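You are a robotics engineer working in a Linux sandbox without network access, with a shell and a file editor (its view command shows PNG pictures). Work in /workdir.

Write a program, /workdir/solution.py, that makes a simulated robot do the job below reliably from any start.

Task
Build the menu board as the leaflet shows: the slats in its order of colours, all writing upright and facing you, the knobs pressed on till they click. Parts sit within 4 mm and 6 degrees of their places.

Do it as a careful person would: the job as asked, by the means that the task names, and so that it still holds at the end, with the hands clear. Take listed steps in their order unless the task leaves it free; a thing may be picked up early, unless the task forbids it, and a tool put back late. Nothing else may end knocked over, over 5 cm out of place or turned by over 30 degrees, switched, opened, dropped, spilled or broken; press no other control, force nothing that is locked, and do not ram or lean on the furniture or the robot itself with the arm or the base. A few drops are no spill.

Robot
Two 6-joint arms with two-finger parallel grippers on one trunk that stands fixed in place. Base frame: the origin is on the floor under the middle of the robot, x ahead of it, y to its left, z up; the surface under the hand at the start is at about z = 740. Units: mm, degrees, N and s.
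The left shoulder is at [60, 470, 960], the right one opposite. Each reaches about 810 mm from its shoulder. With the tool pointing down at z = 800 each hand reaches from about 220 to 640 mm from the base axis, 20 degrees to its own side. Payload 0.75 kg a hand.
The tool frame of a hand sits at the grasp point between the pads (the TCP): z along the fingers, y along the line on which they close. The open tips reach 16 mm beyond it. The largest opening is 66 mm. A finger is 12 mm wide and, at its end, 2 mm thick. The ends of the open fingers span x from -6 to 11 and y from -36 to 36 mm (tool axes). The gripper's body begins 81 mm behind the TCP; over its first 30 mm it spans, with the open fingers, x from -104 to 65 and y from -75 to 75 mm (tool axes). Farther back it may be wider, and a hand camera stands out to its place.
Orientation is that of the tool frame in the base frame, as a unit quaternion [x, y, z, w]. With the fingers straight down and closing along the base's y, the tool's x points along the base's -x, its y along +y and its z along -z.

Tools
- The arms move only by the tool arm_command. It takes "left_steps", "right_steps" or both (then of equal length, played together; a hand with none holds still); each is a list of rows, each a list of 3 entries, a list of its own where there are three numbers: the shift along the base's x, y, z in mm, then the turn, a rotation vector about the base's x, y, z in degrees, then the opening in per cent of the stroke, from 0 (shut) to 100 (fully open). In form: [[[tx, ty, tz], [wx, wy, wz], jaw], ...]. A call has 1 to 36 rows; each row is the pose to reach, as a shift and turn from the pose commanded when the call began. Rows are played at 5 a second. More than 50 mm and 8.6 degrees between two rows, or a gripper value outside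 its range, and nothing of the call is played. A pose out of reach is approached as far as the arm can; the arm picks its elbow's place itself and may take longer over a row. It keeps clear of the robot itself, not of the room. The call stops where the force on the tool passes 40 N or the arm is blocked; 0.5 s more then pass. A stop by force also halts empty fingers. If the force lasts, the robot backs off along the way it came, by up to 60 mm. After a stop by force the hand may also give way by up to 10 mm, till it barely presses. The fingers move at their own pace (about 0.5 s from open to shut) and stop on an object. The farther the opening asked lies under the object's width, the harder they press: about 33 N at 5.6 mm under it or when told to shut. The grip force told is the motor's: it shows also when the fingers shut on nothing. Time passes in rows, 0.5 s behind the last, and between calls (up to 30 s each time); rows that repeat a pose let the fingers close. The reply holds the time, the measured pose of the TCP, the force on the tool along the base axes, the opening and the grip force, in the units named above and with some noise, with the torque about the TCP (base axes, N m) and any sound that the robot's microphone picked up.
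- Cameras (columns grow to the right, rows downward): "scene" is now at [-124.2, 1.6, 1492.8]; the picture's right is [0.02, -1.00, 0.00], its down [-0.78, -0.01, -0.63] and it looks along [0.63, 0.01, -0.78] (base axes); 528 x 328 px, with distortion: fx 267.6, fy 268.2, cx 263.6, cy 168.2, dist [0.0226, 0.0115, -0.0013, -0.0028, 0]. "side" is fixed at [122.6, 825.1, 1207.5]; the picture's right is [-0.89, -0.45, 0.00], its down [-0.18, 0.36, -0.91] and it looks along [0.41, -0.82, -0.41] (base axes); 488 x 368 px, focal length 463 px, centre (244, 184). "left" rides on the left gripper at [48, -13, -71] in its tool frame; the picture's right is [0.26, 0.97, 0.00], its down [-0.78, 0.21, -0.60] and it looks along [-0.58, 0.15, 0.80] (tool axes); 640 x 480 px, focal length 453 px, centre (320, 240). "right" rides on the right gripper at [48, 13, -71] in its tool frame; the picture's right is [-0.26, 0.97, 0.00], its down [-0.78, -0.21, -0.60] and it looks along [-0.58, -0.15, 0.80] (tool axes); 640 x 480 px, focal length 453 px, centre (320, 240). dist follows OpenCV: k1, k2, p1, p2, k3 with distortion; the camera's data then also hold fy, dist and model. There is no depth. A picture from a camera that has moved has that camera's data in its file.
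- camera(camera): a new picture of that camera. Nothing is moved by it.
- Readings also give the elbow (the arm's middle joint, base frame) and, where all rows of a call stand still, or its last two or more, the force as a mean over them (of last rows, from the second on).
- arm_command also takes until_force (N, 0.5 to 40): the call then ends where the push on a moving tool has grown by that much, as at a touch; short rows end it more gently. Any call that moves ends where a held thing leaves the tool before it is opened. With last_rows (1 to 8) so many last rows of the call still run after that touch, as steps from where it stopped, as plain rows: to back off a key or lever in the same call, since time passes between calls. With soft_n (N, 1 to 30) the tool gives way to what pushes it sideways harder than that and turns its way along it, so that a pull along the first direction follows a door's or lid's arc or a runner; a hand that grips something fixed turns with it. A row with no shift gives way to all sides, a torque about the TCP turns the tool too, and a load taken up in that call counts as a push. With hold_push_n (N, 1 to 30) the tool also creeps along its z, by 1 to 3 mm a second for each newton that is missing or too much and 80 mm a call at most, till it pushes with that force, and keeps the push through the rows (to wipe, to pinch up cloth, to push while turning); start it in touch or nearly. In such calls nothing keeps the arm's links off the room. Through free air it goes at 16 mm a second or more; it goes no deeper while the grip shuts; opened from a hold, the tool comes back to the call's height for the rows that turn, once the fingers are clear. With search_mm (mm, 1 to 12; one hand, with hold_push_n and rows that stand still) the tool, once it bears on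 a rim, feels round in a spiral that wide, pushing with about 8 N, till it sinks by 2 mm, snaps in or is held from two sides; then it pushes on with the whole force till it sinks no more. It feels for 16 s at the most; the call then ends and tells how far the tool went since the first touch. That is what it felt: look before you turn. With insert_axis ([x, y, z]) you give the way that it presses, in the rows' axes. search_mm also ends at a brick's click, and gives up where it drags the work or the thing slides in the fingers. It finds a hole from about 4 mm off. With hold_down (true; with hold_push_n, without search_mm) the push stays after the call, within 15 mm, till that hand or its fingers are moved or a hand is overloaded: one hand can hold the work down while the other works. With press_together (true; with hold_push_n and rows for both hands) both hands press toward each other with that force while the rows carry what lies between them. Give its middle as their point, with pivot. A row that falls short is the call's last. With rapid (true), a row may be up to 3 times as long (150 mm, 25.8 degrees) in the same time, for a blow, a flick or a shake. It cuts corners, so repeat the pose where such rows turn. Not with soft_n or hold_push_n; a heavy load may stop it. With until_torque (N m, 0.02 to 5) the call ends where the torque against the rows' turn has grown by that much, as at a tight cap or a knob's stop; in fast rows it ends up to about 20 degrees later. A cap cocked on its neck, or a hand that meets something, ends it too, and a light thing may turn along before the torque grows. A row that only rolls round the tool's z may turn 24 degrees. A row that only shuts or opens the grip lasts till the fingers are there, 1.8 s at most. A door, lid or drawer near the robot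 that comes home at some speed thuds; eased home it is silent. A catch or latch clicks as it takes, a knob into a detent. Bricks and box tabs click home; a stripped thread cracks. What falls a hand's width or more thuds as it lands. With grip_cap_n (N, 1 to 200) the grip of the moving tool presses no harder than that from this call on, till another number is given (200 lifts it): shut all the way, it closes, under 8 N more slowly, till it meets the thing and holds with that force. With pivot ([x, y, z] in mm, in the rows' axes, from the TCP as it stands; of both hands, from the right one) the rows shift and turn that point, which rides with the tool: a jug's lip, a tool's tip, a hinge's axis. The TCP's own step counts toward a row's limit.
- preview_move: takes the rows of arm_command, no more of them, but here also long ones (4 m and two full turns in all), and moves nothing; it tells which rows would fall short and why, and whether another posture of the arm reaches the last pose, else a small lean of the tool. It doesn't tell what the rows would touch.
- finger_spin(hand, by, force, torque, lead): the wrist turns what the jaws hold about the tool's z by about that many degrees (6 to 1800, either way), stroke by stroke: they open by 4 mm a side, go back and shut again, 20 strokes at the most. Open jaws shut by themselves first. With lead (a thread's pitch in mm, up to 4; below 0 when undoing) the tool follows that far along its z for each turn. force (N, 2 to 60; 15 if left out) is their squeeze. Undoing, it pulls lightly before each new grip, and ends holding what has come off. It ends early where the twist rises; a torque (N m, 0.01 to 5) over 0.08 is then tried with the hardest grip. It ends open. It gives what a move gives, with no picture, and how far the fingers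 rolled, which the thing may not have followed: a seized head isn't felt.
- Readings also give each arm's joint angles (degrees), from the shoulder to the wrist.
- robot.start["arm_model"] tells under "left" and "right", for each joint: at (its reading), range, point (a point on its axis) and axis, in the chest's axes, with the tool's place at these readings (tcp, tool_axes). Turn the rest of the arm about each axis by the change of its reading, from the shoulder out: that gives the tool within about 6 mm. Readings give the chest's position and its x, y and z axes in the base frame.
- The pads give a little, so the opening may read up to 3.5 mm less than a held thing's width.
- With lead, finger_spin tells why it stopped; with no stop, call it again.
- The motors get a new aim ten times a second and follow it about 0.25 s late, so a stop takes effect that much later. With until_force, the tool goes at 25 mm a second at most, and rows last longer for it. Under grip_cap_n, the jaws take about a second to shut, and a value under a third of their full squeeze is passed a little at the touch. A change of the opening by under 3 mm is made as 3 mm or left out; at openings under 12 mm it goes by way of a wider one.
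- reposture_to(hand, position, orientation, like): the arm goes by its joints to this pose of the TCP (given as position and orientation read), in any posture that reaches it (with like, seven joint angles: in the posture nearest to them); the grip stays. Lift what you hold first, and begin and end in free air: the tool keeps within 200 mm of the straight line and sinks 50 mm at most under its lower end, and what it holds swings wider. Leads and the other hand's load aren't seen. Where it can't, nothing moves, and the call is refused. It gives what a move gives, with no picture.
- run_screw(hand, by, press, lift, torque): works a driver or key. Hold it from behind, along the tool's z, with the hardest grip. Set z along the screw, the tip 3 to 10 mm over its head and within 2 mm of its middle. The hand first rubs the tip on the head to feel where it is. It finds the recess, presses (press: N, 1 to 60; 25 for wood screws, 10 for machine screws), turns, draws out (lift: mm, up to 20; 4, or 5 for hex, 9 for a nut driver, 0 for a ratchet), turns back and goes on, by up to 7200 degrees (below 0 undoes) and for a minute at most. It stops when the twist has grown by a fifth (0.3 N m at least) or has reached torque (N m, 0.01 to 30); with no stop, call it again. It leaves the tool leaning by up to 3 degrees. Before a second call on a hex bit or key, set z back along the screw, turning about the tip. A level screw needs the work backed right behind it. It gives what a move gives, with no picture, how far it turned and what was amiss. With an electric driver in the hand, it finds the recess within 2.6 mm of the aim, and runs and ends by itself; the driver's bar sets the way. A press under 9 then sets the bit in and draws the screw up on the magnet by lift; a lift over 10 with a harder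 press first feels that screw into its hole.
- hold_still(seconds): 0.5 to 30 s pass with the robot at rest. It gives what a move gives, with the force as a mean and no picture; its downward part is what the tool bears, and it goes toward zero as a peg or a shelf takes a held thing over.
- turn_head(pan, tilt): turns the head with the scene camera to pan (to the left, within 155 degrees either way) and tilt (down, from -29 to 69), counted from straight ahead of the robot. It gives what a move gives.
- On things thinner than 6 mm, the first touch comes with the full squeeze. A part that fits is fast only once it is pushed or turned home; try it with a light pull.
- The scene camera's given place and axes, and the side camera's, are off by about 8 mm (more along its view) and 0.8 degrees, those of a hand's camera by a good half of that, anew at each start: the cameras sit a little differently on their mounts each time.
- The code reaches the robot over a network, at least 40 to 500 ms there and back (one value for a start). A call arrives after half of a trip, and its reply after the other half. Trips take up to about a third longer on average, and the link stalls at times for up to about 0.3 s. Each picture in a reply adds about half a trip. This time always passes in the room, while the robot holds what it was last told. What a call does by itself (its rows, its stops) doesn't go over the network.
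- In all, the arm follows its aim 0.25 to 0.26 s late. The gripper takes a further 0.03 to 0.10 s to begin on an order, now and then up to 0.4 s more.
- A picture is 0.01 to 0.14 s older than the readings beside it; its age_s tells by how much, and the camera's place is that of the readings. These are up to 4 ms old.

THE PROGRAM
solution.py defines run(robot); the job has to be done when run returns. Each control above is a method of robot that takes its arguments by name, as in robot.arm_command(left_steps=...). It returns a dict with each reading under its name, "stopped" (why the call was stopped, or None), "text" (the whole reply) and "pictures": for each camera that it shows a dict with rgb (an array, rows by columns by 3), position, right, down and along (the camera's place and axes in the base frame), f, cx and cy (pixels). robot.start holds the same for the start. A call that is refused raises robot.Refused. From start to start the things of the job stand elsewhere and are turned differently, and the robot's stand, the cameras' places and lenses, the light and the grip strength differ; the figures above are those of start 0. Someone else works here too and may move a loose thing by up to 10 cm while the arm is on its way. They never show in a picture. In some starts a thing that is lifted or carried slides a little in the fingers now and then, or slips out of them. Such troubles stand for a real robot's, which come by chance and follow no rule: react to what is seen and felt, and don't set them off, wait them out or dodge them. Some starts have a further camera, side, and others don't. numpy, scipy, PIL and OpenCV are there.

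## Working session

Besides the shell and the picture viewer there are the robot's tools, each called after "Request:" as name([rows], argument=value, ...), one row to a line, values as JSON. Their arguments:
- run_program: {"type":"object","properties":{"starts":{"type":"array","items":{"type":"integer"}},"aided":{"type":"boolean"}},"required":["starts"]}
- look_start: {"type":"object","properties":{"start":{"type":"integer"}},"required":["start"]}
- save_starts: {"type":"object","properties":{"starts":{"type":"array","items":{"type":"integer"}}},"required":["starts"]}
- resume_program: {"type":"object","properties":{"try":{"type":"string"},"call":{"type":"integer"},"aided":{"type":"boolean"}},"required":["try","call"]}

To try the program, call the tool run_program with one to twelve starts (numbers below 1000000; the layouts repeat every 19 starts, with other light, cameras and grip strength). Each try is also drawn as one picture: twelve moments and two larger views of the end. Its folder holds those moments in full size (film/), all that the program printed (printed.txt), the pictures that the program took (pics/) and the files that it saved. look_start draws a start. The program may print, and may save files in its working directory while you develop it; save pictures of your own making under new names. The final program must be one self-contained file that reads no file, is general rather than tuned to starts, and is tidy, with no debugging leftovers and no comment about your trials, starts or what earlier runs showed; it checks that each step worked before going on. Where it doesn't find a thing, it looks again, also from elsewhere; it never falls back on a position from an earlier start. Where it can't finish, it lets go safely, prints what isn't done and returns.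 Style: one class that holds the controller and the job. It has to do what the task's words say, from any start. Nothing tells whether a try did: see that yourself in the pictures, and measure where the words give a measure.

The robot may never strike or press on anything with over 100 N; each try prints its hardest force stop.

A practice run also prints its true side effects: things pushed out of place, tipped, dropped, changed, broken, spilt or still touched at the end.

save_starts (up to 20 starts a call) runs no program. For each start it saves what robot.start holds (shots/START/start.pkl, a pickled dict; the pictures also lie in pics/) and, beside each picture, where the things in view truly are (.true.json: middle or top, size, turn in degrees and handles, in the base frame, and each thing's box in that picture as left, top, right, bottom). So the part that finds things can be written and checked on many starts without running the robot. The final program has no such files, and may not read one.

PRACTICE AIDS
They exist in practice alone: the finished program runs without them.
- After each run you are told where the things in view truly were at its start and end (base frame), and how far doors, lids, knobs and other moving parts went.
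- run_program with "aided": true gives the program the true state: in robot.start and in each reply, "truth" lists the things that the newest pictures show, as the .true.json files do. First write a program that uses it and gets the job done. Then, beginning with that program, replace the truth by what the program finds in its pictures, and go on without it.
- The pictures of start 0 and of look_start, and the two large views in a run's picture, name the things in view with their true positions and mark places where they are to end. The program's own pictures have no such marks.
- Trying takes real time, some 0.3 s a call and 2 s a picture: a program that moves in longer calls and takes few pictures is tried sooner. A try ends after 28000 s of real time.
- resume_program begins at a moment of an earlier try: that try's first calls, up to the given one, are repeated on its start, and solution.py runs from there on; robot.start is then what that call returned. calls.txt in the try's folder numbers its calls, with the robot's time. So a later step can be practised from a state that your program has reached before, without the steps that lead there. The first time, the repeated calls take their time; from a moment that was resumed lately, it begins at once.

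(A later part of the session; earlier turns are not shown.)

```bash
cd /workdir; cat src/f_foot.py; cat src/z_run.py
```

```text
    # ------------------------------------------------------------ the foot

    FLOOR = grid(range(0, 1000, 5), range(-700, 700, 5), TABLE + 10)
    FOOTPRINTS = {"foot": grid(range(-150, 151, 20), range(-45, 46, 18), 0), "rail": grid(range(-140, 141, 20), (-14, 14), 0)}

    @staticmethod
    def least(room, points):
        """The least value of a map over FLOOR under each stack of points."""
        cells = ((points[..., :2] - (0, -700)) / 5).round().astype(int).clip(0, (199, 279))
        return room.reshape(200, 280)[cells[..., 0], cells[..., 1]].min(-1)

    def drags(self):
        """Yields ways to drag the foot to where it faces the robot, cheapest first, as lists of steps."""
        T, small, footprint = self.where(self.foot), [self.rail, *self.knobs], self.FOOTPRINTS["foot"]
        fixed = np.minimum(self.room_at(self.FLOOR, [thing for thing in self.things if thing not in (self.foot, *small)]), self.FLOOR[:, 0] - 180)
        maps = [fixed] + [self.room_at(self.FLOOR, [thing]) for thing in small]
        margins = [min(14, self.least(room, apply(T, footprint)) - 1) for room in maps]
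        pinches = [Record(hand=hand, end=end, skew=skew, cost=9 + 2 * (pads[2, 2] > -0.999) + 3 * skew,
                          grip=frame((140.35 * end, 0, 6.5 - skew / 8)) @ turn(Y, end * skew * DEG) @ pads @ frame(np.negative(TIPS)))
                   for hand in self.hands for end in (-1, 1) for skew in (0, 13) for pads in fan(0 * Z, (90, -90), (-8, 0, 8))]
        waves, seen = collections.defaultdict(dict), set()

        def queue(cost, before, pose, pinch):
            key = (pose[0] // 20, pose[1] // 20, round(pose[2] / (2.5 * DEG)) % 144, pinch)
            if key not in seen:
                waves[cost].setdefault(key, Record(pose=pose, pinch=pinch, before=before, swept=before.swept if before else (), paid=False))
        queue(0, None, footing(T), None)
        while waves:
            cost = min(waves)
            wave = collections.defaultdict(list)
            for key, step in waves.pop(cost).items():
                if key not in seen:
                    wave[step.pinch].append((key, step))
            for key, step in wave.pop("site", ()):
                seen.add(key)
                way = [step.before]
                while way[0].before:
                    way.insert(0, way[0].before)
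                yield way
            for key, step in wave.pop(None, ()):
                seen.add(key)
                x, y, yaw = step.pose
                if abs(wrap(yaw + np.pi / 2)) < 3.5 * DEG and x > self.front + 10:
                    queue(cost + 1 + int(((x - 385) / (14 if x > 385 else 22)) ** 2 + (y / 20) ** 2), step, step.pose, "site")
                for pinch in pinches:
                    if not (pinch.skew and step.before):  # a skewed pinch only serves to get at a foot that lies far off
                        queue(cost + pinch.cost, step, step.pose, pinch)
            for pinch, members in wave.items():
                seen.update(key for key, _ in members)
                poses, before = (np.array(values) for values in zip(*((step.pose, step.before.pose) for _, step in members)))
                frames = on_table(*poses.T, 15)
                points = np.concatenate([apply(frames, footprint), apply(on_table(*(poses + before).T / 2, 15), footprint)], 1)
                blocked = np.array([self.least(room, points) < margin for room, margin in zip(maps, margins)])
                q = self.joints(pinch.hand, frames @ pinch.grip)
                leap = np.abs(q - self.joints(pinch.hand, on_table(*before.T, 15) @ pinch.grip)).max(1)
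                free = np.flatnonzero(~blocked[0] & (slack(q) > 5 * DEG) & (leap < 1) & (poses[:, 0] > self.front))
                for i in free[self.clearance(pinch.hand, q[free], 27, [self.foot, *small], alone=True) > 9] if len(free) else ():
                    step = members[i][1]
                    hit = tuple(thing for thing, touched in zip(small, blocked[1:, i]) if touched and thing not in step.swept)
                    step.swept, then, yaw = step.swept + hit, cost + 1 + 12 * len(hit), step.pose[2]
                    spins = [round(yaw / (15 * DEG) + way) * 15 * DEG - yaw for way in (-0.6, 0.6)]
                    for drive, spin in ((-25, 0), (25, 0), (0, spins[0]), (0, spins[1])):
                        queue(then, step, wheeled(step.pose, pinch.end, drive, spin), pinch)
                    queue(then, step, step.pose, None)

    def track_foot(self, hand, held):
        """Looks where the pinched foot has got to."""
        self.attach(self.foot, None, on_table(*footing(self.where(hand.tool) @ inv(held)), 15), spread(0, 0))
        self.loosen(self.foot, spread((2, 2, 0.5), (0.3, 0.3, 3)), self.where(self.foot) @ frame(held[:3, 3]))
        if not self.saw(self.look(hand), self.foot) or hand.gap < 14:
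            self.foot.sure = False
            raise Failed("the foot doesn't follow the hand")

    def drag(self, way):
        """Pinches the wall between the foot's end and its hole, and goes along the way as far as this pinch does."""
        pinch = way[1].pinch
        hand, poses = pinch.hand, [step.pose for step in itertools.takewhile(lambda step: step.pinch, way[2:])]
        self.park(self.other(hand))
        self.close_on(hand, self.foot, pinch.grip, 19.3, 27)
        held = inv(self.where(self.foot)) @ self.where(hand.tool)

        def go(poses):
            tools = np.concatenate([self.where(hand.tool)[None], on_table(*np.transpose(poses), 15) @ held])
            self.follow(hand, self.joints(hand, np.vstack([between(a, b, np.arange(1, 7) / 6) for a, b in zip(tools, tools[1:])])), learn=False)
            self.track_foot(hand, held)
            print("   drag", np.array(poses[-1]) / (1, 1, DEG), show(self.where(self.foot)), self.reading[hand.name + "_ft_force"])
        for first in range(0, len(poses), 4):
            go(poses[first:first + 4])
        aim = poses[-1]
        for _ in range(3):
            miss = wrap(poses[-1][2] - heading(self.where(self.foot)))
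            if 1.4 * DEG < abs(miss) < 12 * DEG:
                aim = wheeled(aim, pinch.end, 0, miss)
                go([aim])
        self.glide(hand, self.where(self.foot) @ held, learn=False)
        self.set_gap(hand, 27)
        self.rise(hand, 50)
        self.lay_flat(self.foot)
        self.sight(self.foot, hand)

    # ------------------------------------------------------------ the job

    def steps(self):
        """For each part in the leaflet's order: the things that will do, and the frames on the foot that they may take."""
        steps = [(self.posts, frame((x, 0, 88)) @ turn(Z, (0, np.pi))) for x in HOLES]
        for (level, paint), (kind, x) in itertools.product(enumerate(self.order), (("dish", -39.5), ("price", 84.5))):
            steps.append(([slat for slat in self.slats if (slat.kind, slat.paint) == (kind, paint)], frame([(x, 0, 31 + 32 * level)])))
        return steps + [([self.rail], frame([(0, 0, 157)]))] + [(self.knobs, frame((x, 0, 183)) @ turn(Z, np.arange(8) * np.pi / 4)) for x in HOLES]

    def way_to_fit(self, things, places, spare=3.5):
        """The best plan, or None, to fit one of these things."""
        entry = RIM[things[0].kind] - BOTTOM[things[0].kind] - places[0, 2, 3]
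        plans = (self.way_to_move(thing, self.foot, places, entry, spare) for thing in things if thing.parent is not self.foot)
        return min(filter(None, plans), key=lambda plan: plan.cost, default=None)

    @contextlib.contextmanager
    def in_thought(self):
        """What is rearranged within this is put back afterwards."""
        x, P, places = self.x.copy(), self.P.copy(), [(thing, thing.parent, thing.pose) for thing in self.things]
        try:
            yield
        finally:
            self.x, self.P = x, P
            for thing, parent, pose in places:
                thing.parent, thing.pose = parent, pose

    def rehearse(self, site, only=None):
        """The parts that couldn't be fitted with the foot at `site`; with `only`, no other part is tried."""
        stuck = []
        with self.in_thought():
            self.attach(self.foot, None, on_table(*site, 15), spread(0, 0))
            for things, places in self.steps()[len(self.fitted):]:
                if only in things:
                    return [] if self.way_to_fit([only], places) else [only]
                plan = None if only else self.way_to_fit(things, places)
                thing = plan.thing if plan else next(thing for thing in things if thing.parent is not self.foot)
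                stuck += [] if plan else [thing]
                self.attach(thing, self.foot, places[0], spread(0, 0))
        return stuck

    def room_for(self, thing):
        """A map over FLOOR of the room that the other things and the table's edges leave."""
        x, y = self.FLOOR.T[:2]
        return np.minimum(self.room_at(self.FLOOR, [other for other in self.things if other is not thing]), np.minimum(x - self.front, 520 - np.abs(y)) + 18)

    def way_to_clear(self, thing, poses):
        """A plan, or None, to lay a part off the foot's way through `poses`, on a spot from which it can be fitted later."""
        room, rest = self.room_for(thing), settled(thing.solids, frame(R=self.where(thing)[:3, :3]))
        long = thing not in self.knobs or rest[2, 2] < 0.5
        with self.in_thought():
            for pose in poses:
                self.attach(self.foot, None, on_table(*pose, 15), spread(0, 0))
                room = np.minimum(room, self.room_at(self.FLOOR, [self.foot]) - 10)
        spots = np.array(list(itertools.product(range(230, 620, 15), range(-510, 511, 15), np.arange(0, 360, 15 if long else 360) * DEG)))
        frames = on_table(*spots.T, -TABLE) @ rest
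        room = self.least(room, apply(frames, thing_balls(thing.solids, 30)[:, :3]))
        reach = cdist(spots[:, :2], [hand.shoulder[:2, 3] for hand in self.hands]).min(1)
        far = np.linalg.norm(spots[:, :2] - self.where(thing)[:2, 3], axis=1)
        cost = np.where(room > 16, np.abs(reach - 400) / 8 + far / 30 - np.minimum(room, 45), np.inf)
        for _ in range(60):
            k = cost.argmin()
            if np.isinf(cost[k]):
                break
            cost[(np.linalg.norm(spots[:, :2] - spots[k, :2], axis=1) < 40) & (np.abs(wrap(spots[:, 2] - spots[k, 2])) < 20 * DEG)] = np.inf
            plan = self.way_to_move(thing, None, frames[k] @ turn(Z, np.arange(1 if long else 8) * np.pi / 4), 0, 2)
            with self.in_thought():
                self.attach(thing, None, frames[k], spread(0, 0))
                if plan and not self.rehearse(poses[-1], thing):
                    return plan
        return None

    def way_to_fetch(self):
        """A plan, or None, to slide the rail to where it is easier to reach, with any pinch that gets at it."""
        start, shifts, plans = self.where(self.rail), grid(range(-100, 101, 10), range(-100, 101, 10), 0), []
        grips = np.vstack([fan((x, 0, 4 + abs(skew) / 6), (0, 180), range(-50, 51, 10)) @ turn(X, skew * DEG) @ frame(np.negative(PADS))
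                           for x in range(-120, 121, 40) for skew in range(-28, 29, 4)])
        room = self.least(self.room_for(self.rail), apply(start, self.FOOTPRINTS["rail"]) + np.linspace(0, shifts, 8)[:, :, None])
        shifts = shifts[room.min(0) > min(room[0, 0] - 1, 22)]
        for hand in self.hands:
            awkward = np.abs(cdist(start[:2, 3] + np.vstack([shifts, 0 * Z])[:, :2], [hand.shoulder[:2, 3]])[:, 0] - 400)
            if awkward.min() < awkward[-1] - 20:
                shift = shifts[awkward.argmin()]
                q = np.array([self.joints(hand, frame(p) @ start @ grips) for p in (55 * Z, 0 * Z, shift / 2, shift, shift + 50 * Z)])
                cost = strain(q).mean(0) + 50 * (1 + grips[:, 2, 2]) + 150 * np.abs(grips[:, 2, 1]) + self.random.uniform(0, 4 * self.setbacks, len(grips))
                plans += [Record(cost=cost[i] + awkward.min(), hand=hand, grip=grips[i], shift=shift)
                          for i in sorted(np.flatnonzero(slack(q).min(0) > 2 * DEG), key=cost.__getitem__)[:80]
                          if self.clearance(hand, q[:, i], 44, [self.rail], alone=True).min() > 2]
        return min(plans, key=lambda plan: plan.cost, default=None)

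    def fetch(self, plan):
        """Slides the rail along the table."""
        hand = plan.hand
        self.park(self.other(hand))
        self.close_on(hand, self.rail, plan.grip, 29.5, 44)
        self.glide(hand, frame(plan.shift) @ self.where(self.rail) @ plan.grip, learn=False)
        self.attach(self.rail, None, self.where(hand.tool) @ inv(plan.grip), spread(0, 0))
        self.set_gap(hand, 44)
        self.rise(hand, 50)
        self.lay_flat(self.rail)
        self.sight(self.rail, hand)

    def make_way(self, things, poses):
        """An action with its plan, or None, that gets one of these parts off the foot's way through `poses`, or within reach."""
        for thing in things:
            if thing.parent is None and self.shifted[thing] < 6:
                move = self.carry, self.way_to_move(thing, None, self.where(thing)[None], 0, 2) and self.way_to_clear(thing, poses)
                if not move[1] and thing is self.rail:
                    move = self.fetch, self.way_to_fetch()
                if not move[1] and thing.fallen:
                    move = self.rake, self.way_to_rake(thing)
                if move[1]:
                    self.shifted[thing] += 1
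                    return move
        return None

    def prospects(self):
        """Yields ways for the foot, each with the parts to be shifted first; at last also ways that leave some part out of reach."""
        rest = []
        for way in itertools.islice(self.drags(), 25):
            stuck = self.rehearse(way[-1].pose)
            print("  way", len(way), np.array(way[-1].pose) / (1, 1, DEG), "strokes", sum(not s.pinch for s in way) - 1, [t.kind for t in way[-1].swept], [t.kind for t in stuck])
            rest.append((len(stuck), way))
            if all(thing.parent is None for thing in stuck):
                yield way, stuck or way[-1].swept
        for _, way in sorted(rest, key=lambda entry: entry[0]):
            yield way, way[-1].swept

    def next_move(self):
        """What brings the foot nearer to a site where the board can be built: an action with its plan, or None once it is there."""
        for way, in_way in self.prospects():
            if not in_way:
                return (self.drag, way) if len(way) > 1 else None
            move = self.make_way(in_way, [step.pose for step in way])
            if move:
                return move
        raise Failed("no site for the foot")

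    def begin_next(self):
        """Moves the foot, or what is in its way, till it faces the robot; after that, fits the next part."""
        self.review()
        move = None if self.fitted else self.next_move()
        if not move:
            things, places = self.steps()[len(self.fitted)]
            plan = self.way_to_fit(things, places, 1)
            move = (self.carry, plan) if plan else self.make_way(things, [footing(self.where(self.foot))])
            if not move:
                raise Failed(f"no way to fit the {things[0].kind}")
        move[0](move[1])

    def advance(self):
        """Does the next thing that the job needs."""
        laden = next((hand for hand in self.hands if hand.load), None)
        unchecked = next((thing for thing in self.group(self.foot)[1:] if thing not in self.fitted), None)
        knob = next((thing for thing in self.fitted if thing in self.knobs and thing not in self.pressed), None)
        if self.front is None:
            self.survey()
        elif laden and self.setbacks % 3 == 0:
            return self.put_back(laden)
        elif laden:
            self.carry(laden.plan)
        elif unchecked:
            self.check_fit(unchecked)
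        elif knob:
            self.pressed[knob] = bool(self.heard) or self.press(knob)
        else:
            self.begin_next()
        self.setbacks = 0

    def back_off(self, hand):
        """Gets a hand up and away after a failed step, and notes a part that it has lost."""
        thing, plan = hand.load, hand.plan
        if thing and not self.grips(hand, plan.width):
            hand.load = None
            self.lose(thing, [plan.home, (plan.base, plan.place)])
        if not hand.load and hand.jaw == 0 and hand.gap > 3:
            self.set_gap(hand, hand.gap + 8)
        if self.clearance(hand, hand.q[None], alone=True)[0] < 25:
            self.rise(hand, 40)
        self.take_command(hand)

    def recover(self):
        """Gets the hands clear after a failed step, and looks at everything anew."""
        for step in (self.back_off, self.park):
            for hand in self.hands:
                step(hand)
        self.review()

    def attempt(self, step, *arguments):
        """Runs a step, and tells whether it worked."""
        try:
            step(*arguments)
        except (Failed, ValueError, self.robot.Refused) as trouble:
            print("Trouble:", trouble)
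            self.setbacks += 1
            return False
        return True

    def build(self):
        """Works through the job, leaves the hands empty and clear, and says how far it got."""
        worked = True
        for _ in range(85):
            if len(self.pressed) < len(HOLES) and self.setbacks < 8:
                worked = (worked or self.attempt(self.recover)) and self.attempt(self.advance)
        for hand in self.hands:
            if hand.load and not self.attempt(self.put_back, hand) and hand.load:
                self.attempt(self.set_down, hand)
            if not self.attempt(self.park, hand) and self.attempt(self.back_off, hand):
                self.attempt(self.park, hand)
        missing = collections.Counter(part.kind for part in self.parts if part not in self.fitted)
        undone = [f"{count} x {kind} not fitted" for kind, count in missing.items()] + ["a knob has not clicked"] * list(self.pressed.values()).count(False)
        print("Not done: " + "; ".join(undone) if undone else "The menu board is built.")


def run(robot):
    MenuBoard(robot).build()
```

```bash
cd /workdir; cat src/b_est.py; cat src/c_find.py
```

```text
class MenuBoard:
    """The controller and the job."""

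    def __init__(self, robot):
        self.robot = robot
        self.reading, self.heard = robot.start, ""
        self.x, self.P = np.zeros(0), np.zeros((0, 0))
        self.things, self.greys = [], {"scene": [], "left": [], "right": []}
        self.random = np.random.default_rng(0)
        self.scene = self.node("scene", None, np.eye(4), spread((6, 6, 12), 0.8))
        self.left, self.right = self.hands = [self.make_hand(name) for name in ("left", "right")]
        self.make_things()
        self.order = self.front = None
        self.fitted, self.pressed, self.shifted, self.setbacks = [], {}, collections.Counter(), 0

    # ------------------------------------------------------------ estimates

    def node(self, kind, parent, pose, sigma, **more):
        """A frame that rides on `parent`, with its own errors among the filter's unknowns."""
        n = len(self.x)
        self.x, self.P = np.pad(self.x, (0, len(sigma))), np.pad(self.P, (0, len(sigma)))
        node = Record(kind=kind, parent=parent, pose=pose, slot=slice(n, len(self.x)), **more)
        self.loosen(node, sigma)
        return node

    def make_hand(self, name):
        shoulder = np.add(self.reading["chest position"], self.reading["arm_model"][name]["point"][1])
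        hand = Record(name=name, shoulder=frame(shoulder), side=1 if name == "right" else -1, load=None, plan=None, visited=[], jaw=100.0)
        hand.base = self.node("base", None, hand.shoulder, spread(5, (0.5, 0.5, 0.1)))
        joint_errors = np.r_[np.array([1.2, 1.2, 1.5, 3, 3, 3, 0.1, 2, 2, 4, 4, 1]) * DEG, 1.5, 1.5]
        hand.arm = self.node("arm", hand.base, None, joint_errors, hand=hand)
        hand.tool = self.node("tool", hand.arm, np.eye(4), self.WANDER, solids=[], hand=hand)
        mount = inv(self.read_pose(hand)) @ camera_frame(self.reading["pictures"][name])
        hand.camera = self.node("camera", hand.tool, mount, spread((4.5, 4.5, 7), 0.5))
        hand.command, hand.way = self.read_pose(hand), np.zeros(6)
        hand.drag = np.array([[0, -0.3, -0.5, 0, 0, 0], [0.25, 0.6, 0.45, 0.12, 0.1, 0.3], [0, -1, -0.3, -0.5, -0.5, 0]]).T * DEG
        hand.drag_doubt = np.array([np.diag(np.square([0.6, 0.12, 1.0]))] * 6)
        hand.q, hand.gap = self.read_joints(hand), self.reading[name + "_finger_gap"]
        return hand

    WANDER = spread(0.6, 0.13)

    def loosen(self, node, sigma, about=None):
        """Adds doubt along and about the node's own axes, or those of the frame `about` in the room."""
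        A = np.diag(sigma) if about is None else adjoint(inv(self.where(node)) @ about) * sigma
        self.P[node.slot, node.slot] += A @ A.T

    def attach(self, thing, parent, pose, sigma):
        """From now on the thing rides on `parent` (None: the room) at `pose`."""
        thing.parent, thing.pose = parent, pose
        self.x[thing.slot] = self.P[thing.slot] = self.P[:, thing.slot] = 0
        self.loosen(thing, sigma)

    def turn_round(self, thing, flip):
        """The thing is taken to be turned by `flip`, a half turn about one of its own axes or none."""
        signs, slot = np.tile(np.diag(flip)[:3].round(), 2), thing.slot
        thing.pose = thing.pose @ flip
        self.x[slot] *= signs
        self.P[slot] *= signs[:, None]
        self.P[:, slot] *= signs

    def add(self, kind, parent, pose, sigma, paint=None):
        return self.node(kind, parent, pose, sigma, solids=shape(kind, paint), paint=paint, sure=False, fallen=False, read=True)

    def locate(self, node, x):
        """The node's frame in the room, and its twist per unknown."""
        if node is None:
            return np.eye(4), np.zeros((6, len(x)))
        T, J = self.locate(node.parent, x)
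        error = x[node.slot]
        if node.kind == "arm":
            q = node.hand.q[None]
            levers = weight_levers(q + error[:6])[0]
            tool, points, axes = (value[0] for value in forward(q + error[:6] + error[6:12] * levers, error[12:]))
            twists = np.c_[np.cross(points, axes), axes]
            lengths = np.c_[np.diff(points[1:4], axis=0) / FOREARM, np.zeros((2, 3))]
            J[:, node.slot] = adjoint(T) @ np.vstack([twists, twists * levers[:, None], lengths]).T
            return T @ tool, J
        T = T @ node.pose
        J[:, node.slot] = adjoint(T @ frame(error[:3]))
        return T @ frame(error[:3], rot(error[3:])), J

    def where(self, node):
        return self.locate(node, self.x)[0]

    def read_pose(self, hand):
        return frame(self.reading[hand.name + "_position"], Rotation.from_quat(self.reading[hand.name + "_orientation"]).as_matrix())

    def read_joints(self, hand):
        return inverse(inv(hand.shoulder) @ self.read_pose(hand)[None])[0]

    def moved_to(self, hand, q):
        """Takes new joint readings. What the arm's model leaves unexplained fades with the way gone."""
        keep = np.exp(-0.02 - np.linalg.norm((q - hand.q) / (np.array([15, 15, 15, 40, 40, 40]) * DEG)))
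        slot = hand.tool.slot
        self.x[slot] *= keep
        self.P[slot] *= keep
        self.P[:, slot] *= keep
        self.loosen(hand.tool, self.WANDER * np.sqrt(1 - keep ** 2))
        hand.q = q

    # ------------------------------------------------------------ seeing

    def picture(self, hand=None):
        """A new picture from a hand's camera or, with no hand, from the head's."""
        name = hand.name if hand else "scene"
        if hand:
            self.take_reading(self.robot.hold_still(seconds=0.5))
            hand.tool.solids = finger_shapes(hand.gap)
        data = self.robot.camera(camera=name)["pictures"][name]
        if not hand:
            self.scene.pose = camera_frame(data)
        camera = hand.camera if hand else self.scene
        view = Record(hand=hand, camera=camera, T=self.where(camera), size=data["rgb"].shape[1::-1], rgb=data["rgb"].astype(np.float32),
                      f=np.array([data["f"], data.get("fy", data["f"])]), centre=np.array([data["cx"], data["cy"]]) - 0.5, dist=data.get("dist"),
                      spacing=6 if hand else 2.5, fingers=[hand.tool] if hand else [], matched={}, slid=set())
        self.greys[name].append(colour_cast(view))
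        view.maps = paint_maps(view.rgb, np.median([grey for grey in self.greys[name] if np.isfinite(grey).all()] or [(0, 0)], axis=0))
        return view

    def expected_edges(self, view, things, x):
        """The outline points that these things should show, each in its thing's frame."""
        view.T = self.locate(view.camera, x)[0]
        everything = self.things + view.fingers
        frames = [self.locate(thing, x)[0] for thing in everything]
        placed = [(body, T) for thing, T in zip(everything, frames) for body in thing.solids]
        owners = np.array([k for k, thing in enumerate(everything) for _ in thing.solids], int)
        wanted = np.array([things.index(thing) if thing in things else -1 for thing in everything], int)
        edges = outline(view, placed, view.spacing)
        owner = owners[edges.solid]
        edges.owner = wanted[owner]
        edges.local = np.einsum("nj,nji->ni", edges.points - np.array(frames)[owner, :3, 3], np.array(frames)[owner, :3, :3])
        return some(edges, (edges.owner >= 0) & ~self.hidden_by_robot(view, edges.points))

    def hidden_by_robot(self, view, points, beyond=150):
        balls = [self.arm_balls(hand, hand.q[None])[0] for hand in self.hands if hand is not view.hand]
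        eye = view.T[:3, 3]
        stand = cast(eye, points - eye, [(self.STAND, np.eye(4))])[0] < 1
        return stand | behind_balls(eye, points, np.vstack(balls) + (0, 0, 0, 2.5), beyond)

    def predict(self, view, things, edges, x):
        """The outline points' pixels, and how they move per unknown, (n, 2, unknowns)."""
        view.T, camera = self.locate(view.camera, x)
        px, motion = np.zeros((len(edges.owner), 2)), np.zeros((len(edges.owner), 2, len(x)))
        for k in np.unique(edges.owner):
            T, J = self.locate(things[k], x)
            points = apply(T, edges.local[edges.owner == k])
            px[edges.owner == k], motion[edges.owner == k] = project(view, points)[0], pixel_motion(view, points) @ (J - camera)
        return px, motion

    def line_up(self, view, things, edges):
        """A first guess for the unknowns: the best contrast on a grid along the three most doubtful directions."""
        edges = some(edges, slice(None, None, len(edges.owner) // 120 + 1))
        px, motion = self.predict(view, things, edges, self.x)
        A = np.einsum("ni,nij->nj", edges.normal, motion)
        power, modes = np.linalg.eigh(A @ self.P @ A.T)
        directions = self.P @ A.T @ modes[:, -3:] / np.sqrt(np.maximum(power[-3:], 1e-9))
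        pixels = np.sqrt(np.maximum(power[-3:], 0) / len(A))
        step = max(view.spacing / 2, np.prod(6 * pixels + 1) ** (1 / 3) / 32)
        trials = np.array(list(itertools.product(*(np.linspace(-3, 3, 2 * int(3 * p / step) + 1) * (3 * p > step) for p in pixels))))
        trials = trials[(trials ** 2).sum(1) < 14]
        moved = px.astype(np.float32) + (trials @ (motion @ directions).reshape(-1, 3).T).reshape(len(trials), -1, 2).astype(np.float32)
        score = contrast(view, edges, moved, 1.2 * step).mean(1) - 0.004 * (trials ** 2).sum(1)
        return self.x + directions @ trials[score.argmax()]

    def match(self, view, things):
        """Fits the things' outlines to the picture, and learns from those that then lie on their edges."""
        edges = self.expected_edges(view, things, self.x)
        if len(edges.owner) < 10:
            return
        x, trusted = self.line_up(view, things, edges), np.ones(len(things), bool)
        for stage, reach in enumerate((12, 9, 6, 4, 3, 3, 3)):
            if stage in (0, 3):
                edges = self.expected_edges(view, things, x)
                if len(edges.owner) < 10:
                    return
            px, motion = self.predict(view, things, edges, x)
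            A = np.einsum("ni,nij->nj", edges.normal, motion)
            noise = np.hypot(0.4, 0.15 * view.f[0] / edges.depth)
            reach = max(3, reach * view.spacing / 6)
            offset = edge_offsets(view, edges, px, np.minimum(reach, 3 + 3 * np.sqrt(((A @ self.P) * A).sum(1))))
            count = np.bincount(edges.owner, minlength=len(things))
            if stage == 5:
                hit = np.abs(offset) < 0.3 + 2 * noise
                along = motion[np.arange(len(A)), :, np.array([thing.slot.start for thing in things])[edges.owner]]
                ends = np.abs((along * edges.normal).sum(1)) > 0.6 * np.linalg.norm(along, axis=1)
                good, slid = np.bincount(edges.owner, hit, len(things)), np.bincount(edges.owner, ends * (0.3 - hit), len(things)) > 2
                trusted = (good >= 10) & (good >= 0.6 * count) & ~slid  # a thing moved along itself still fits with its long edges
                view.slid = view.slid.difference(things).union(itertools.compress(things, slid))
                view.matched.update({thing: (good[k], count[k], trusted[k]) for k, thing in enumerate(things)})
            use = ~np.isnan(offset) & trusted[edges.owner]
            A, share, scale = A[use], np.minimum(1, 30 / count[edges.owner[use]]), np.maximum(noise[use], (reach - 2) / 3)
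            target = offset[use] + A @ (x - self.x)
            for _ in range(3):
                weight = share / scale ** 2 / (1 + ((target - A @ (x - self.x)) / (1.5 * scale)) ** 2)
                P = np.linalg.solve(np.eye(len(x)) + self.P @ (A.T * weight) @ A, self.P)
                x = self.x + P @ (A.T @ (weight * target))
        self.x, self.P = x, (P + P.T) / 2
        view.T = self.where(view.camera)

    def saw(self, view, thing):
        return view.matched.get(thing, (0, 0, False))[2]

    def study(self, view):
        """Matches all things in the picture together, then singly those that didn't fit."""
        if self.things:
            self.match(view, self.things)
        for thing in self.things:
            if view.matched.get(thing, (0, 11))[1] > 10 and not self.saw(view, thing):
                self.match(view, [thing])
        return view

    # ------------------------------------------------------------ finding

    def make_things(self):
        """Everything that the job needs. A thing joins self.things when it has been found."""
        def loose(kind):
            return self.add(kind, None, frame(TABLE * Z) @ turn(Z, -np.pi / 2) @ standing(kind), spread(0, 0), TINTED)
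        self.leaflet, self.foot, self.rail = (loose(kind) for kind in ("leaflet", "foot", "rail"))
        self.knobs = [loose("knob") for _ in HOLES]
        self.racks = {kind: loose(kind + " rack") for kind in ("dish", "post", "price")}
        self.posts = [self.add("post", self.racks["post"], frame((0, y, 99)), spread((1, 1, 0.1), (0.3, 0.3, 1.5))) for y in (-80, 0, 80)]
        self.slats = [self.add(kind, self.racks[kind], frame((0, y, 21)), spread((2, 0.7, 0.2), (0.7, 0.1, 0.5)), TINTED)
                      for kind in ("dish", "price") for y in SLOTS]
        self.parts = [*self.posts, *self.slats, self.rail, *self.knobs]
        self.unsearched = np.ones(len(self.PATCHES))

    def wanted(self):
        """The things on the table that the rest of the job needs."""
        racks = [rack for rack in self.racks.values() if len(self.group(rack)) > 1]
        return [self.leaflet] * (not self.order) + [thing for thing in (*racks, self.foot, *self.parts) if thing.parent is None]

    def group(self, thing):
        """The thing and what it holds."""
        return [thing] + [part for part in self.parts if part.parent is thing]

    def forget(self, thing):
        for member in self.group(thing):
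            self.things.remove(member)
            member.sure = False

    def placed(self, things):
        return [(body, T) for thing, T in zip(things, map(self.where, things)) for body in thing.solids]

    def shown(self, view, points, reach=1.0, beyond=150):
        """Which points lie in the picture with nothing before them."""
        eye, shown = view.T[:3, 3], in_picture(view, *project(view, points))
        shown[shown] = cast(eye, points[shown] - eye, self.placed(self.things + view.fingers))[0] > reach
        shown[shown] = ~self.hidden_by_robot(view, points[shown], beyond)
        return shown

    def find(self, thing, view, spots):
        """Searches the picture for a thing that stands on one of these spots."""
        group, rest, small = self.group(thing), standing(thing.kind), thing.kind == "knob"
        placed = [(body, rest @ inv(self.where(thing)) @ T) for body, T in self.placed(group)]
        spots = spots[self.shown(view, spots + rest[:3, 3])]
        if len(spots):
            widened = cv2.dilate(view.maps[DARK if small else TINTED], np.ones((3 if small else int(3 * view.spacing),) * 2))
            paint = pixels_at(view, widened, spots + rest[:3, 3])
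            spots = spots[paint - (np.quantile(paint, 0.3) if small else 0) > 0.6]
        if not len(spots):
            return False
        swing = {"knob": 0, "leaflet": 30, "foot": 90, "rail": 90}.get(thing.kind, 60)
        turns = heading(self.where(thing)) + np.arange(-swing, swing + 1, 6) * DEG
        scores, guesses = scan(view, placed, spots, turns, 6), [(0, None)]
        for _ in range(7):
            i, k = np.unravel_index(scores.argmax(), scores.shape)
            near, fine = spots[i] + grid(range(-8, 9, 2), range(-8, 9, 2), 0), turns[k] + np.arange(-4.5, -4 if small else 5, 1.5) * DEG
            score = scan(view, placed, near, fine, 2.5)
            T = frame(near[score.max(1).argmax()], rot(fine[score.max(0).argmax()] * Z))
            if self.shown(view, apply(T @ rest, [0 * Z]), 1.01).all():
                guesses.append((score.max(), T))
            scores[np.linalg.norm(spots - spots[i], axis=1) < 25] = -1
        score, T = max(guesses, key=lambda guess: guess[0])
        print("GUESS", thing.kind, np.sort(np.round([g[0] for g in guesses], 2))[::-1][:4], score and T[:2, 3], score and round(heading(T) / DEG))
        if score < (0.88 if small else 0.35 if thing is self.foot and self.fitted else 0.55):
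            return False
        self.attach(thing, None, T @ rest, spread(0, 0))
        self.loosen(thing, spread((60, 60, 0.1), (0.05, 0.05, 0.1 if small else 12)), T)
        if thing is self.leaflet:
            self.loosen(thing, spread((0, 0, 3), (2, 0.3, 0)))
        self.things += group
        edges = self.expected_edges(view, group, self.x)
        A = np.einsum("ni,nij->nj", edges.normal, self.predict(view, group, edges, self.x)[1])
        self.P = np.linalg.solve(np.eye(len(self.x)) + self.P @ A.T @ A * (view.spacing * len(A) + 1) ** -1 * 8, self.P)
        return True

    def tell_ends(self, thing, view):
        """Turns the estimate of the foot or the rail round if its middle hole shows on the other side."""
        T, top = self.where(thing), STANDS[thing.kind] + 0.1
        spots = [apply(T, grid((x - 2, x, x + 2), (-2, 0, 2), top)) for x in (HOLES[1], -HOLES[1])]
        if self.saw(view, thing) and self.shown(view, np.vstack(spots), 0.995).all():
            here, there = (pixels_at(view, view.maps[DARK], points).mean() for points in spots)
            if there > here + 0.4:
                self.turn_round(thing, turn(Z, np.pi))
            return abs(there - here) > 0.4
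        return False

    def colours_at(self, view, patches):
        """The slats' four colours in the order that best explains four patches of points, and its lead over the next best."""
        strength = np.array([pixels_at(view, view.maps, points).sum(1) / max(len(points), 5) for points in patches])
        second, best = sorted((strength[range(4), order].sum(), order) for order in itertools.permutations(COLOURS))[-2:]
        return best[1], best[0] - second[0]

    def tell_colours(self, rack, view):
        slats = self.group(rack)[1:]
        patches = [apply(self.where(slat), np.linspace(-0.9, 0.9, 15)[:, None] * slat.solids[0].half * X + 14 * Z) for slat in slats]
        order, lead = self.colours_at(view, [points[self.shown(view, points, 0.97)] for points in patches])
        print("COLOURS", order, round(lead, 2))
        for thing, paint in zip([rack] + slats, (WOOD, *order)) if lead > 0.8 else ():
            thing.paint, thing.solids = paint, shape(thing.kind, paint)
        return lead > 0.8

    def read_leaflet(self, view):
        bands = [apply(self.where(self.leaflet), band) for band in BANDS]
        order, lead = self.colours_at(view, [points[self.shown(view, points, 0.98)] for points in bands])
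        print("ORDER", order, round(lead, 2))
        self.order = order if lead > 0.7 else None
        return lead > 0.7

    def confirm(self, thing, view):
        """Whether a hand's picture bears a find out, and shows what else has to be known of it."""
        if thing.kind == "post rack":
            for member in self.group(thing):
                member.sure = member.sure or self.saw(view, member)
            return all(member.sure for member in self.group(thing)[1:])
        if thing in self.posts:
            return self.tell_attitude(thing, view)
        if not self.saw(view, thing):
            return False
        if thing is self.leaflet:
            return self.read_leaflet(view)
        if thing.kind in ("foot", "rail") and len(self.group(thing)) == 1:
            return self.tell_ends(thing, view)
        if thing in self.slats:
            return self.read_slat(thing, view) is not None
        return thing.kind not in ("dish rack", "price rack") or thing.paint == WOOD or self.tell_colours(thing, view)

    def landmarks(self, thing):
        """The points of a thing that a good view shows."""
        if thing is self.leaflet:
            return apply(self.where(thing), [*BANDS[0][::5], *BANDS[3][::5], (-90, -1, 0), (0, -1, 0), (90, -1, 0)])
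        points = corners_of(thing.solids)[slice(None) if thing.fallen else slice(1, None, 2)]
        return apply(self.where(thing), np.vstack([points, [(x, 0, points[0, 2]) for x in (-45, 45)]]) if thing.kind in ("foot", "rail") else points)

    def view_of(self, points, distance, hands=None, margin=25, low=40, facing=0 * Z):
        """Brings a free hand's camera to where it sees the points, and studies its picture. Unless the hand is named, the other one parks."""
        for hand in hands or sorted(self.hands, key=lambda hand: (bool(hand.load), np.linalg.norm(hand.shoulder[:3, 3] - points.mean(0)))):
            if not hands:
                self.park(self.other(hand))
            for q in itertools.chain.from_iterable(self.viewpoints(hand, points, distance * k, margin, low, facing)[:2] for k in (1, 1.4, 1.9)):
                try:
                    path = self.route(hand, q, margin)
                except Failed:
                    continue
                self.follow(hand, path[(len(path) - 1) % 3::3])
                hand.visited.append(q)
                view = self.picture(hand)
                if len(hand.visited) < 3:
                    self.match(view, view.fingers)
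                return self.study(view)
        return self.study(self.picture())

    def take_in(self, view):
        """Looks in a picture for all that is missing, and confirms earlier finds."""
        for thing in self.wanted():
            if thing not in self.things and not thing.fallen and self.find(thing, view, self.SPOTS) and view.hand:
                self.match(view, self.group(thing))
            if thing in self.things and view.hand and not thing.sure:
                thing.sure = self.confirm(thing, view)
        self.unsearched[self.shown(view, self.PATCHES)] *= 0.05 if view.hand else 0.2

    SPOTS, PATCHES = grid(range(170, 880, 6), range(-590, 560, 6)), grid(range(200, 720, 20), range(-560, 520, 20), TABLE + 13)

    def take_stock(self):
        """Looks on, from elsewhere each time, till every loose thing has been found and confirmed; a lost one first near where it was."""
        misses = collections.Counter()
        for _ in range(30):
            doubtful = next((thing for thing in self.wanted() if thing in self.things and not thing.sure), None)
            fallen = next((thing for thing in self.wanted() if thing not in self.things and thing.fallen), None)
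            if doubtful:
                view = self.view_of(self.landmarks(doubtful), 170 if doubtful.kind == "knob" else 280)
                self.take_in(view)
                misses[doubtful] += 1
                if not doubtful.sure and misses[doubtful] % (1 if doubtful.kind == "knob" else 3) == 0:
                    self.forget(doubtful)
                    self.take_in(view)
            elif fallen:
                self.find_fallen(fallen)
            elif all(thing.sure for thing in self.wanted()):
                return
            else:
                near = cdist(self.PATCHES, self.PATCHES) < 110
                likely = cdist(self.PATCHES, [self.where(thing)[:3, 3] for thing in self.wanted() if not thing.sure]).min(1) < 120
                weight = self.unsearched * (self.room_at(self.PATCHES, self.things) > 8) * np.where(likely, 300, 1)
                chosen = near[(near @ weight).argmax()]
                self.unsearched[chosen] *= 0.6
                self.take_in(self.view_of(self.PATCHES[chosen & (weight >= weight[chosen].mean())], 300, low=55))
        raise Failed("not found: " + ", ".join(thing.kind for thing in self.wanted() if not thing.sure))

    def review(self):
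        """Checks from the head that things are still where they were, and finds those that aren't."""
        view = self.look()
        for thing in self.wanted():
            good, count, _ = np.sum([view.matched.get(member, (0, 0, 0)) for member in self.group(thing)], axis=0)
            if thing in self.things and count > (5 if thing in self.knobs else 20) and good < 0.3 * count:
                print("   GONE", thing.kind, good, count)
                self.forget(thing)
        self.unsearched[:] = 1
        self.take_in(view)
        self.take_stock()

    def survey(self):
        """Finds everything from the head, then views it with each hand from several sides, which also calibrates the arms."""
        for hand in self.hands:
            self.take_command(hand)
            self.match(self.picture(hand), [hand.tool])
        for hand in self.hands:
            self.park(hand)
        self.take_in(self.picture())
        for hand in self.hands:
            self.park(self.other(hand))
            for k in range(6):
                large = [thing for thing in (*self.racks.values(), self.foot, self.rail) if thing in self.things]
                large.sort(key=lambda thing: hand.side * self.where(thing)[1, 3])
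                points = self.landmarks(large[k % min(len(large), 3)]) if large else self.PATCHES[self.PATCHES[:, 1] * hand.side < 0]
                self.take_in(self.view_of(points, 350 if k < 2 else 260, [hand], 30, 55 if k < 2 else 45))
        self.take_stock()
        for kind in ("price", "dish"):
            self.note_writing(self.group(self.racks[kind])[1:])
        self.front = min(apply(self.where(thing), corners_of(thing.solids))[:, 0].min() for thing in self.things)  # the table reaches at least this near
```

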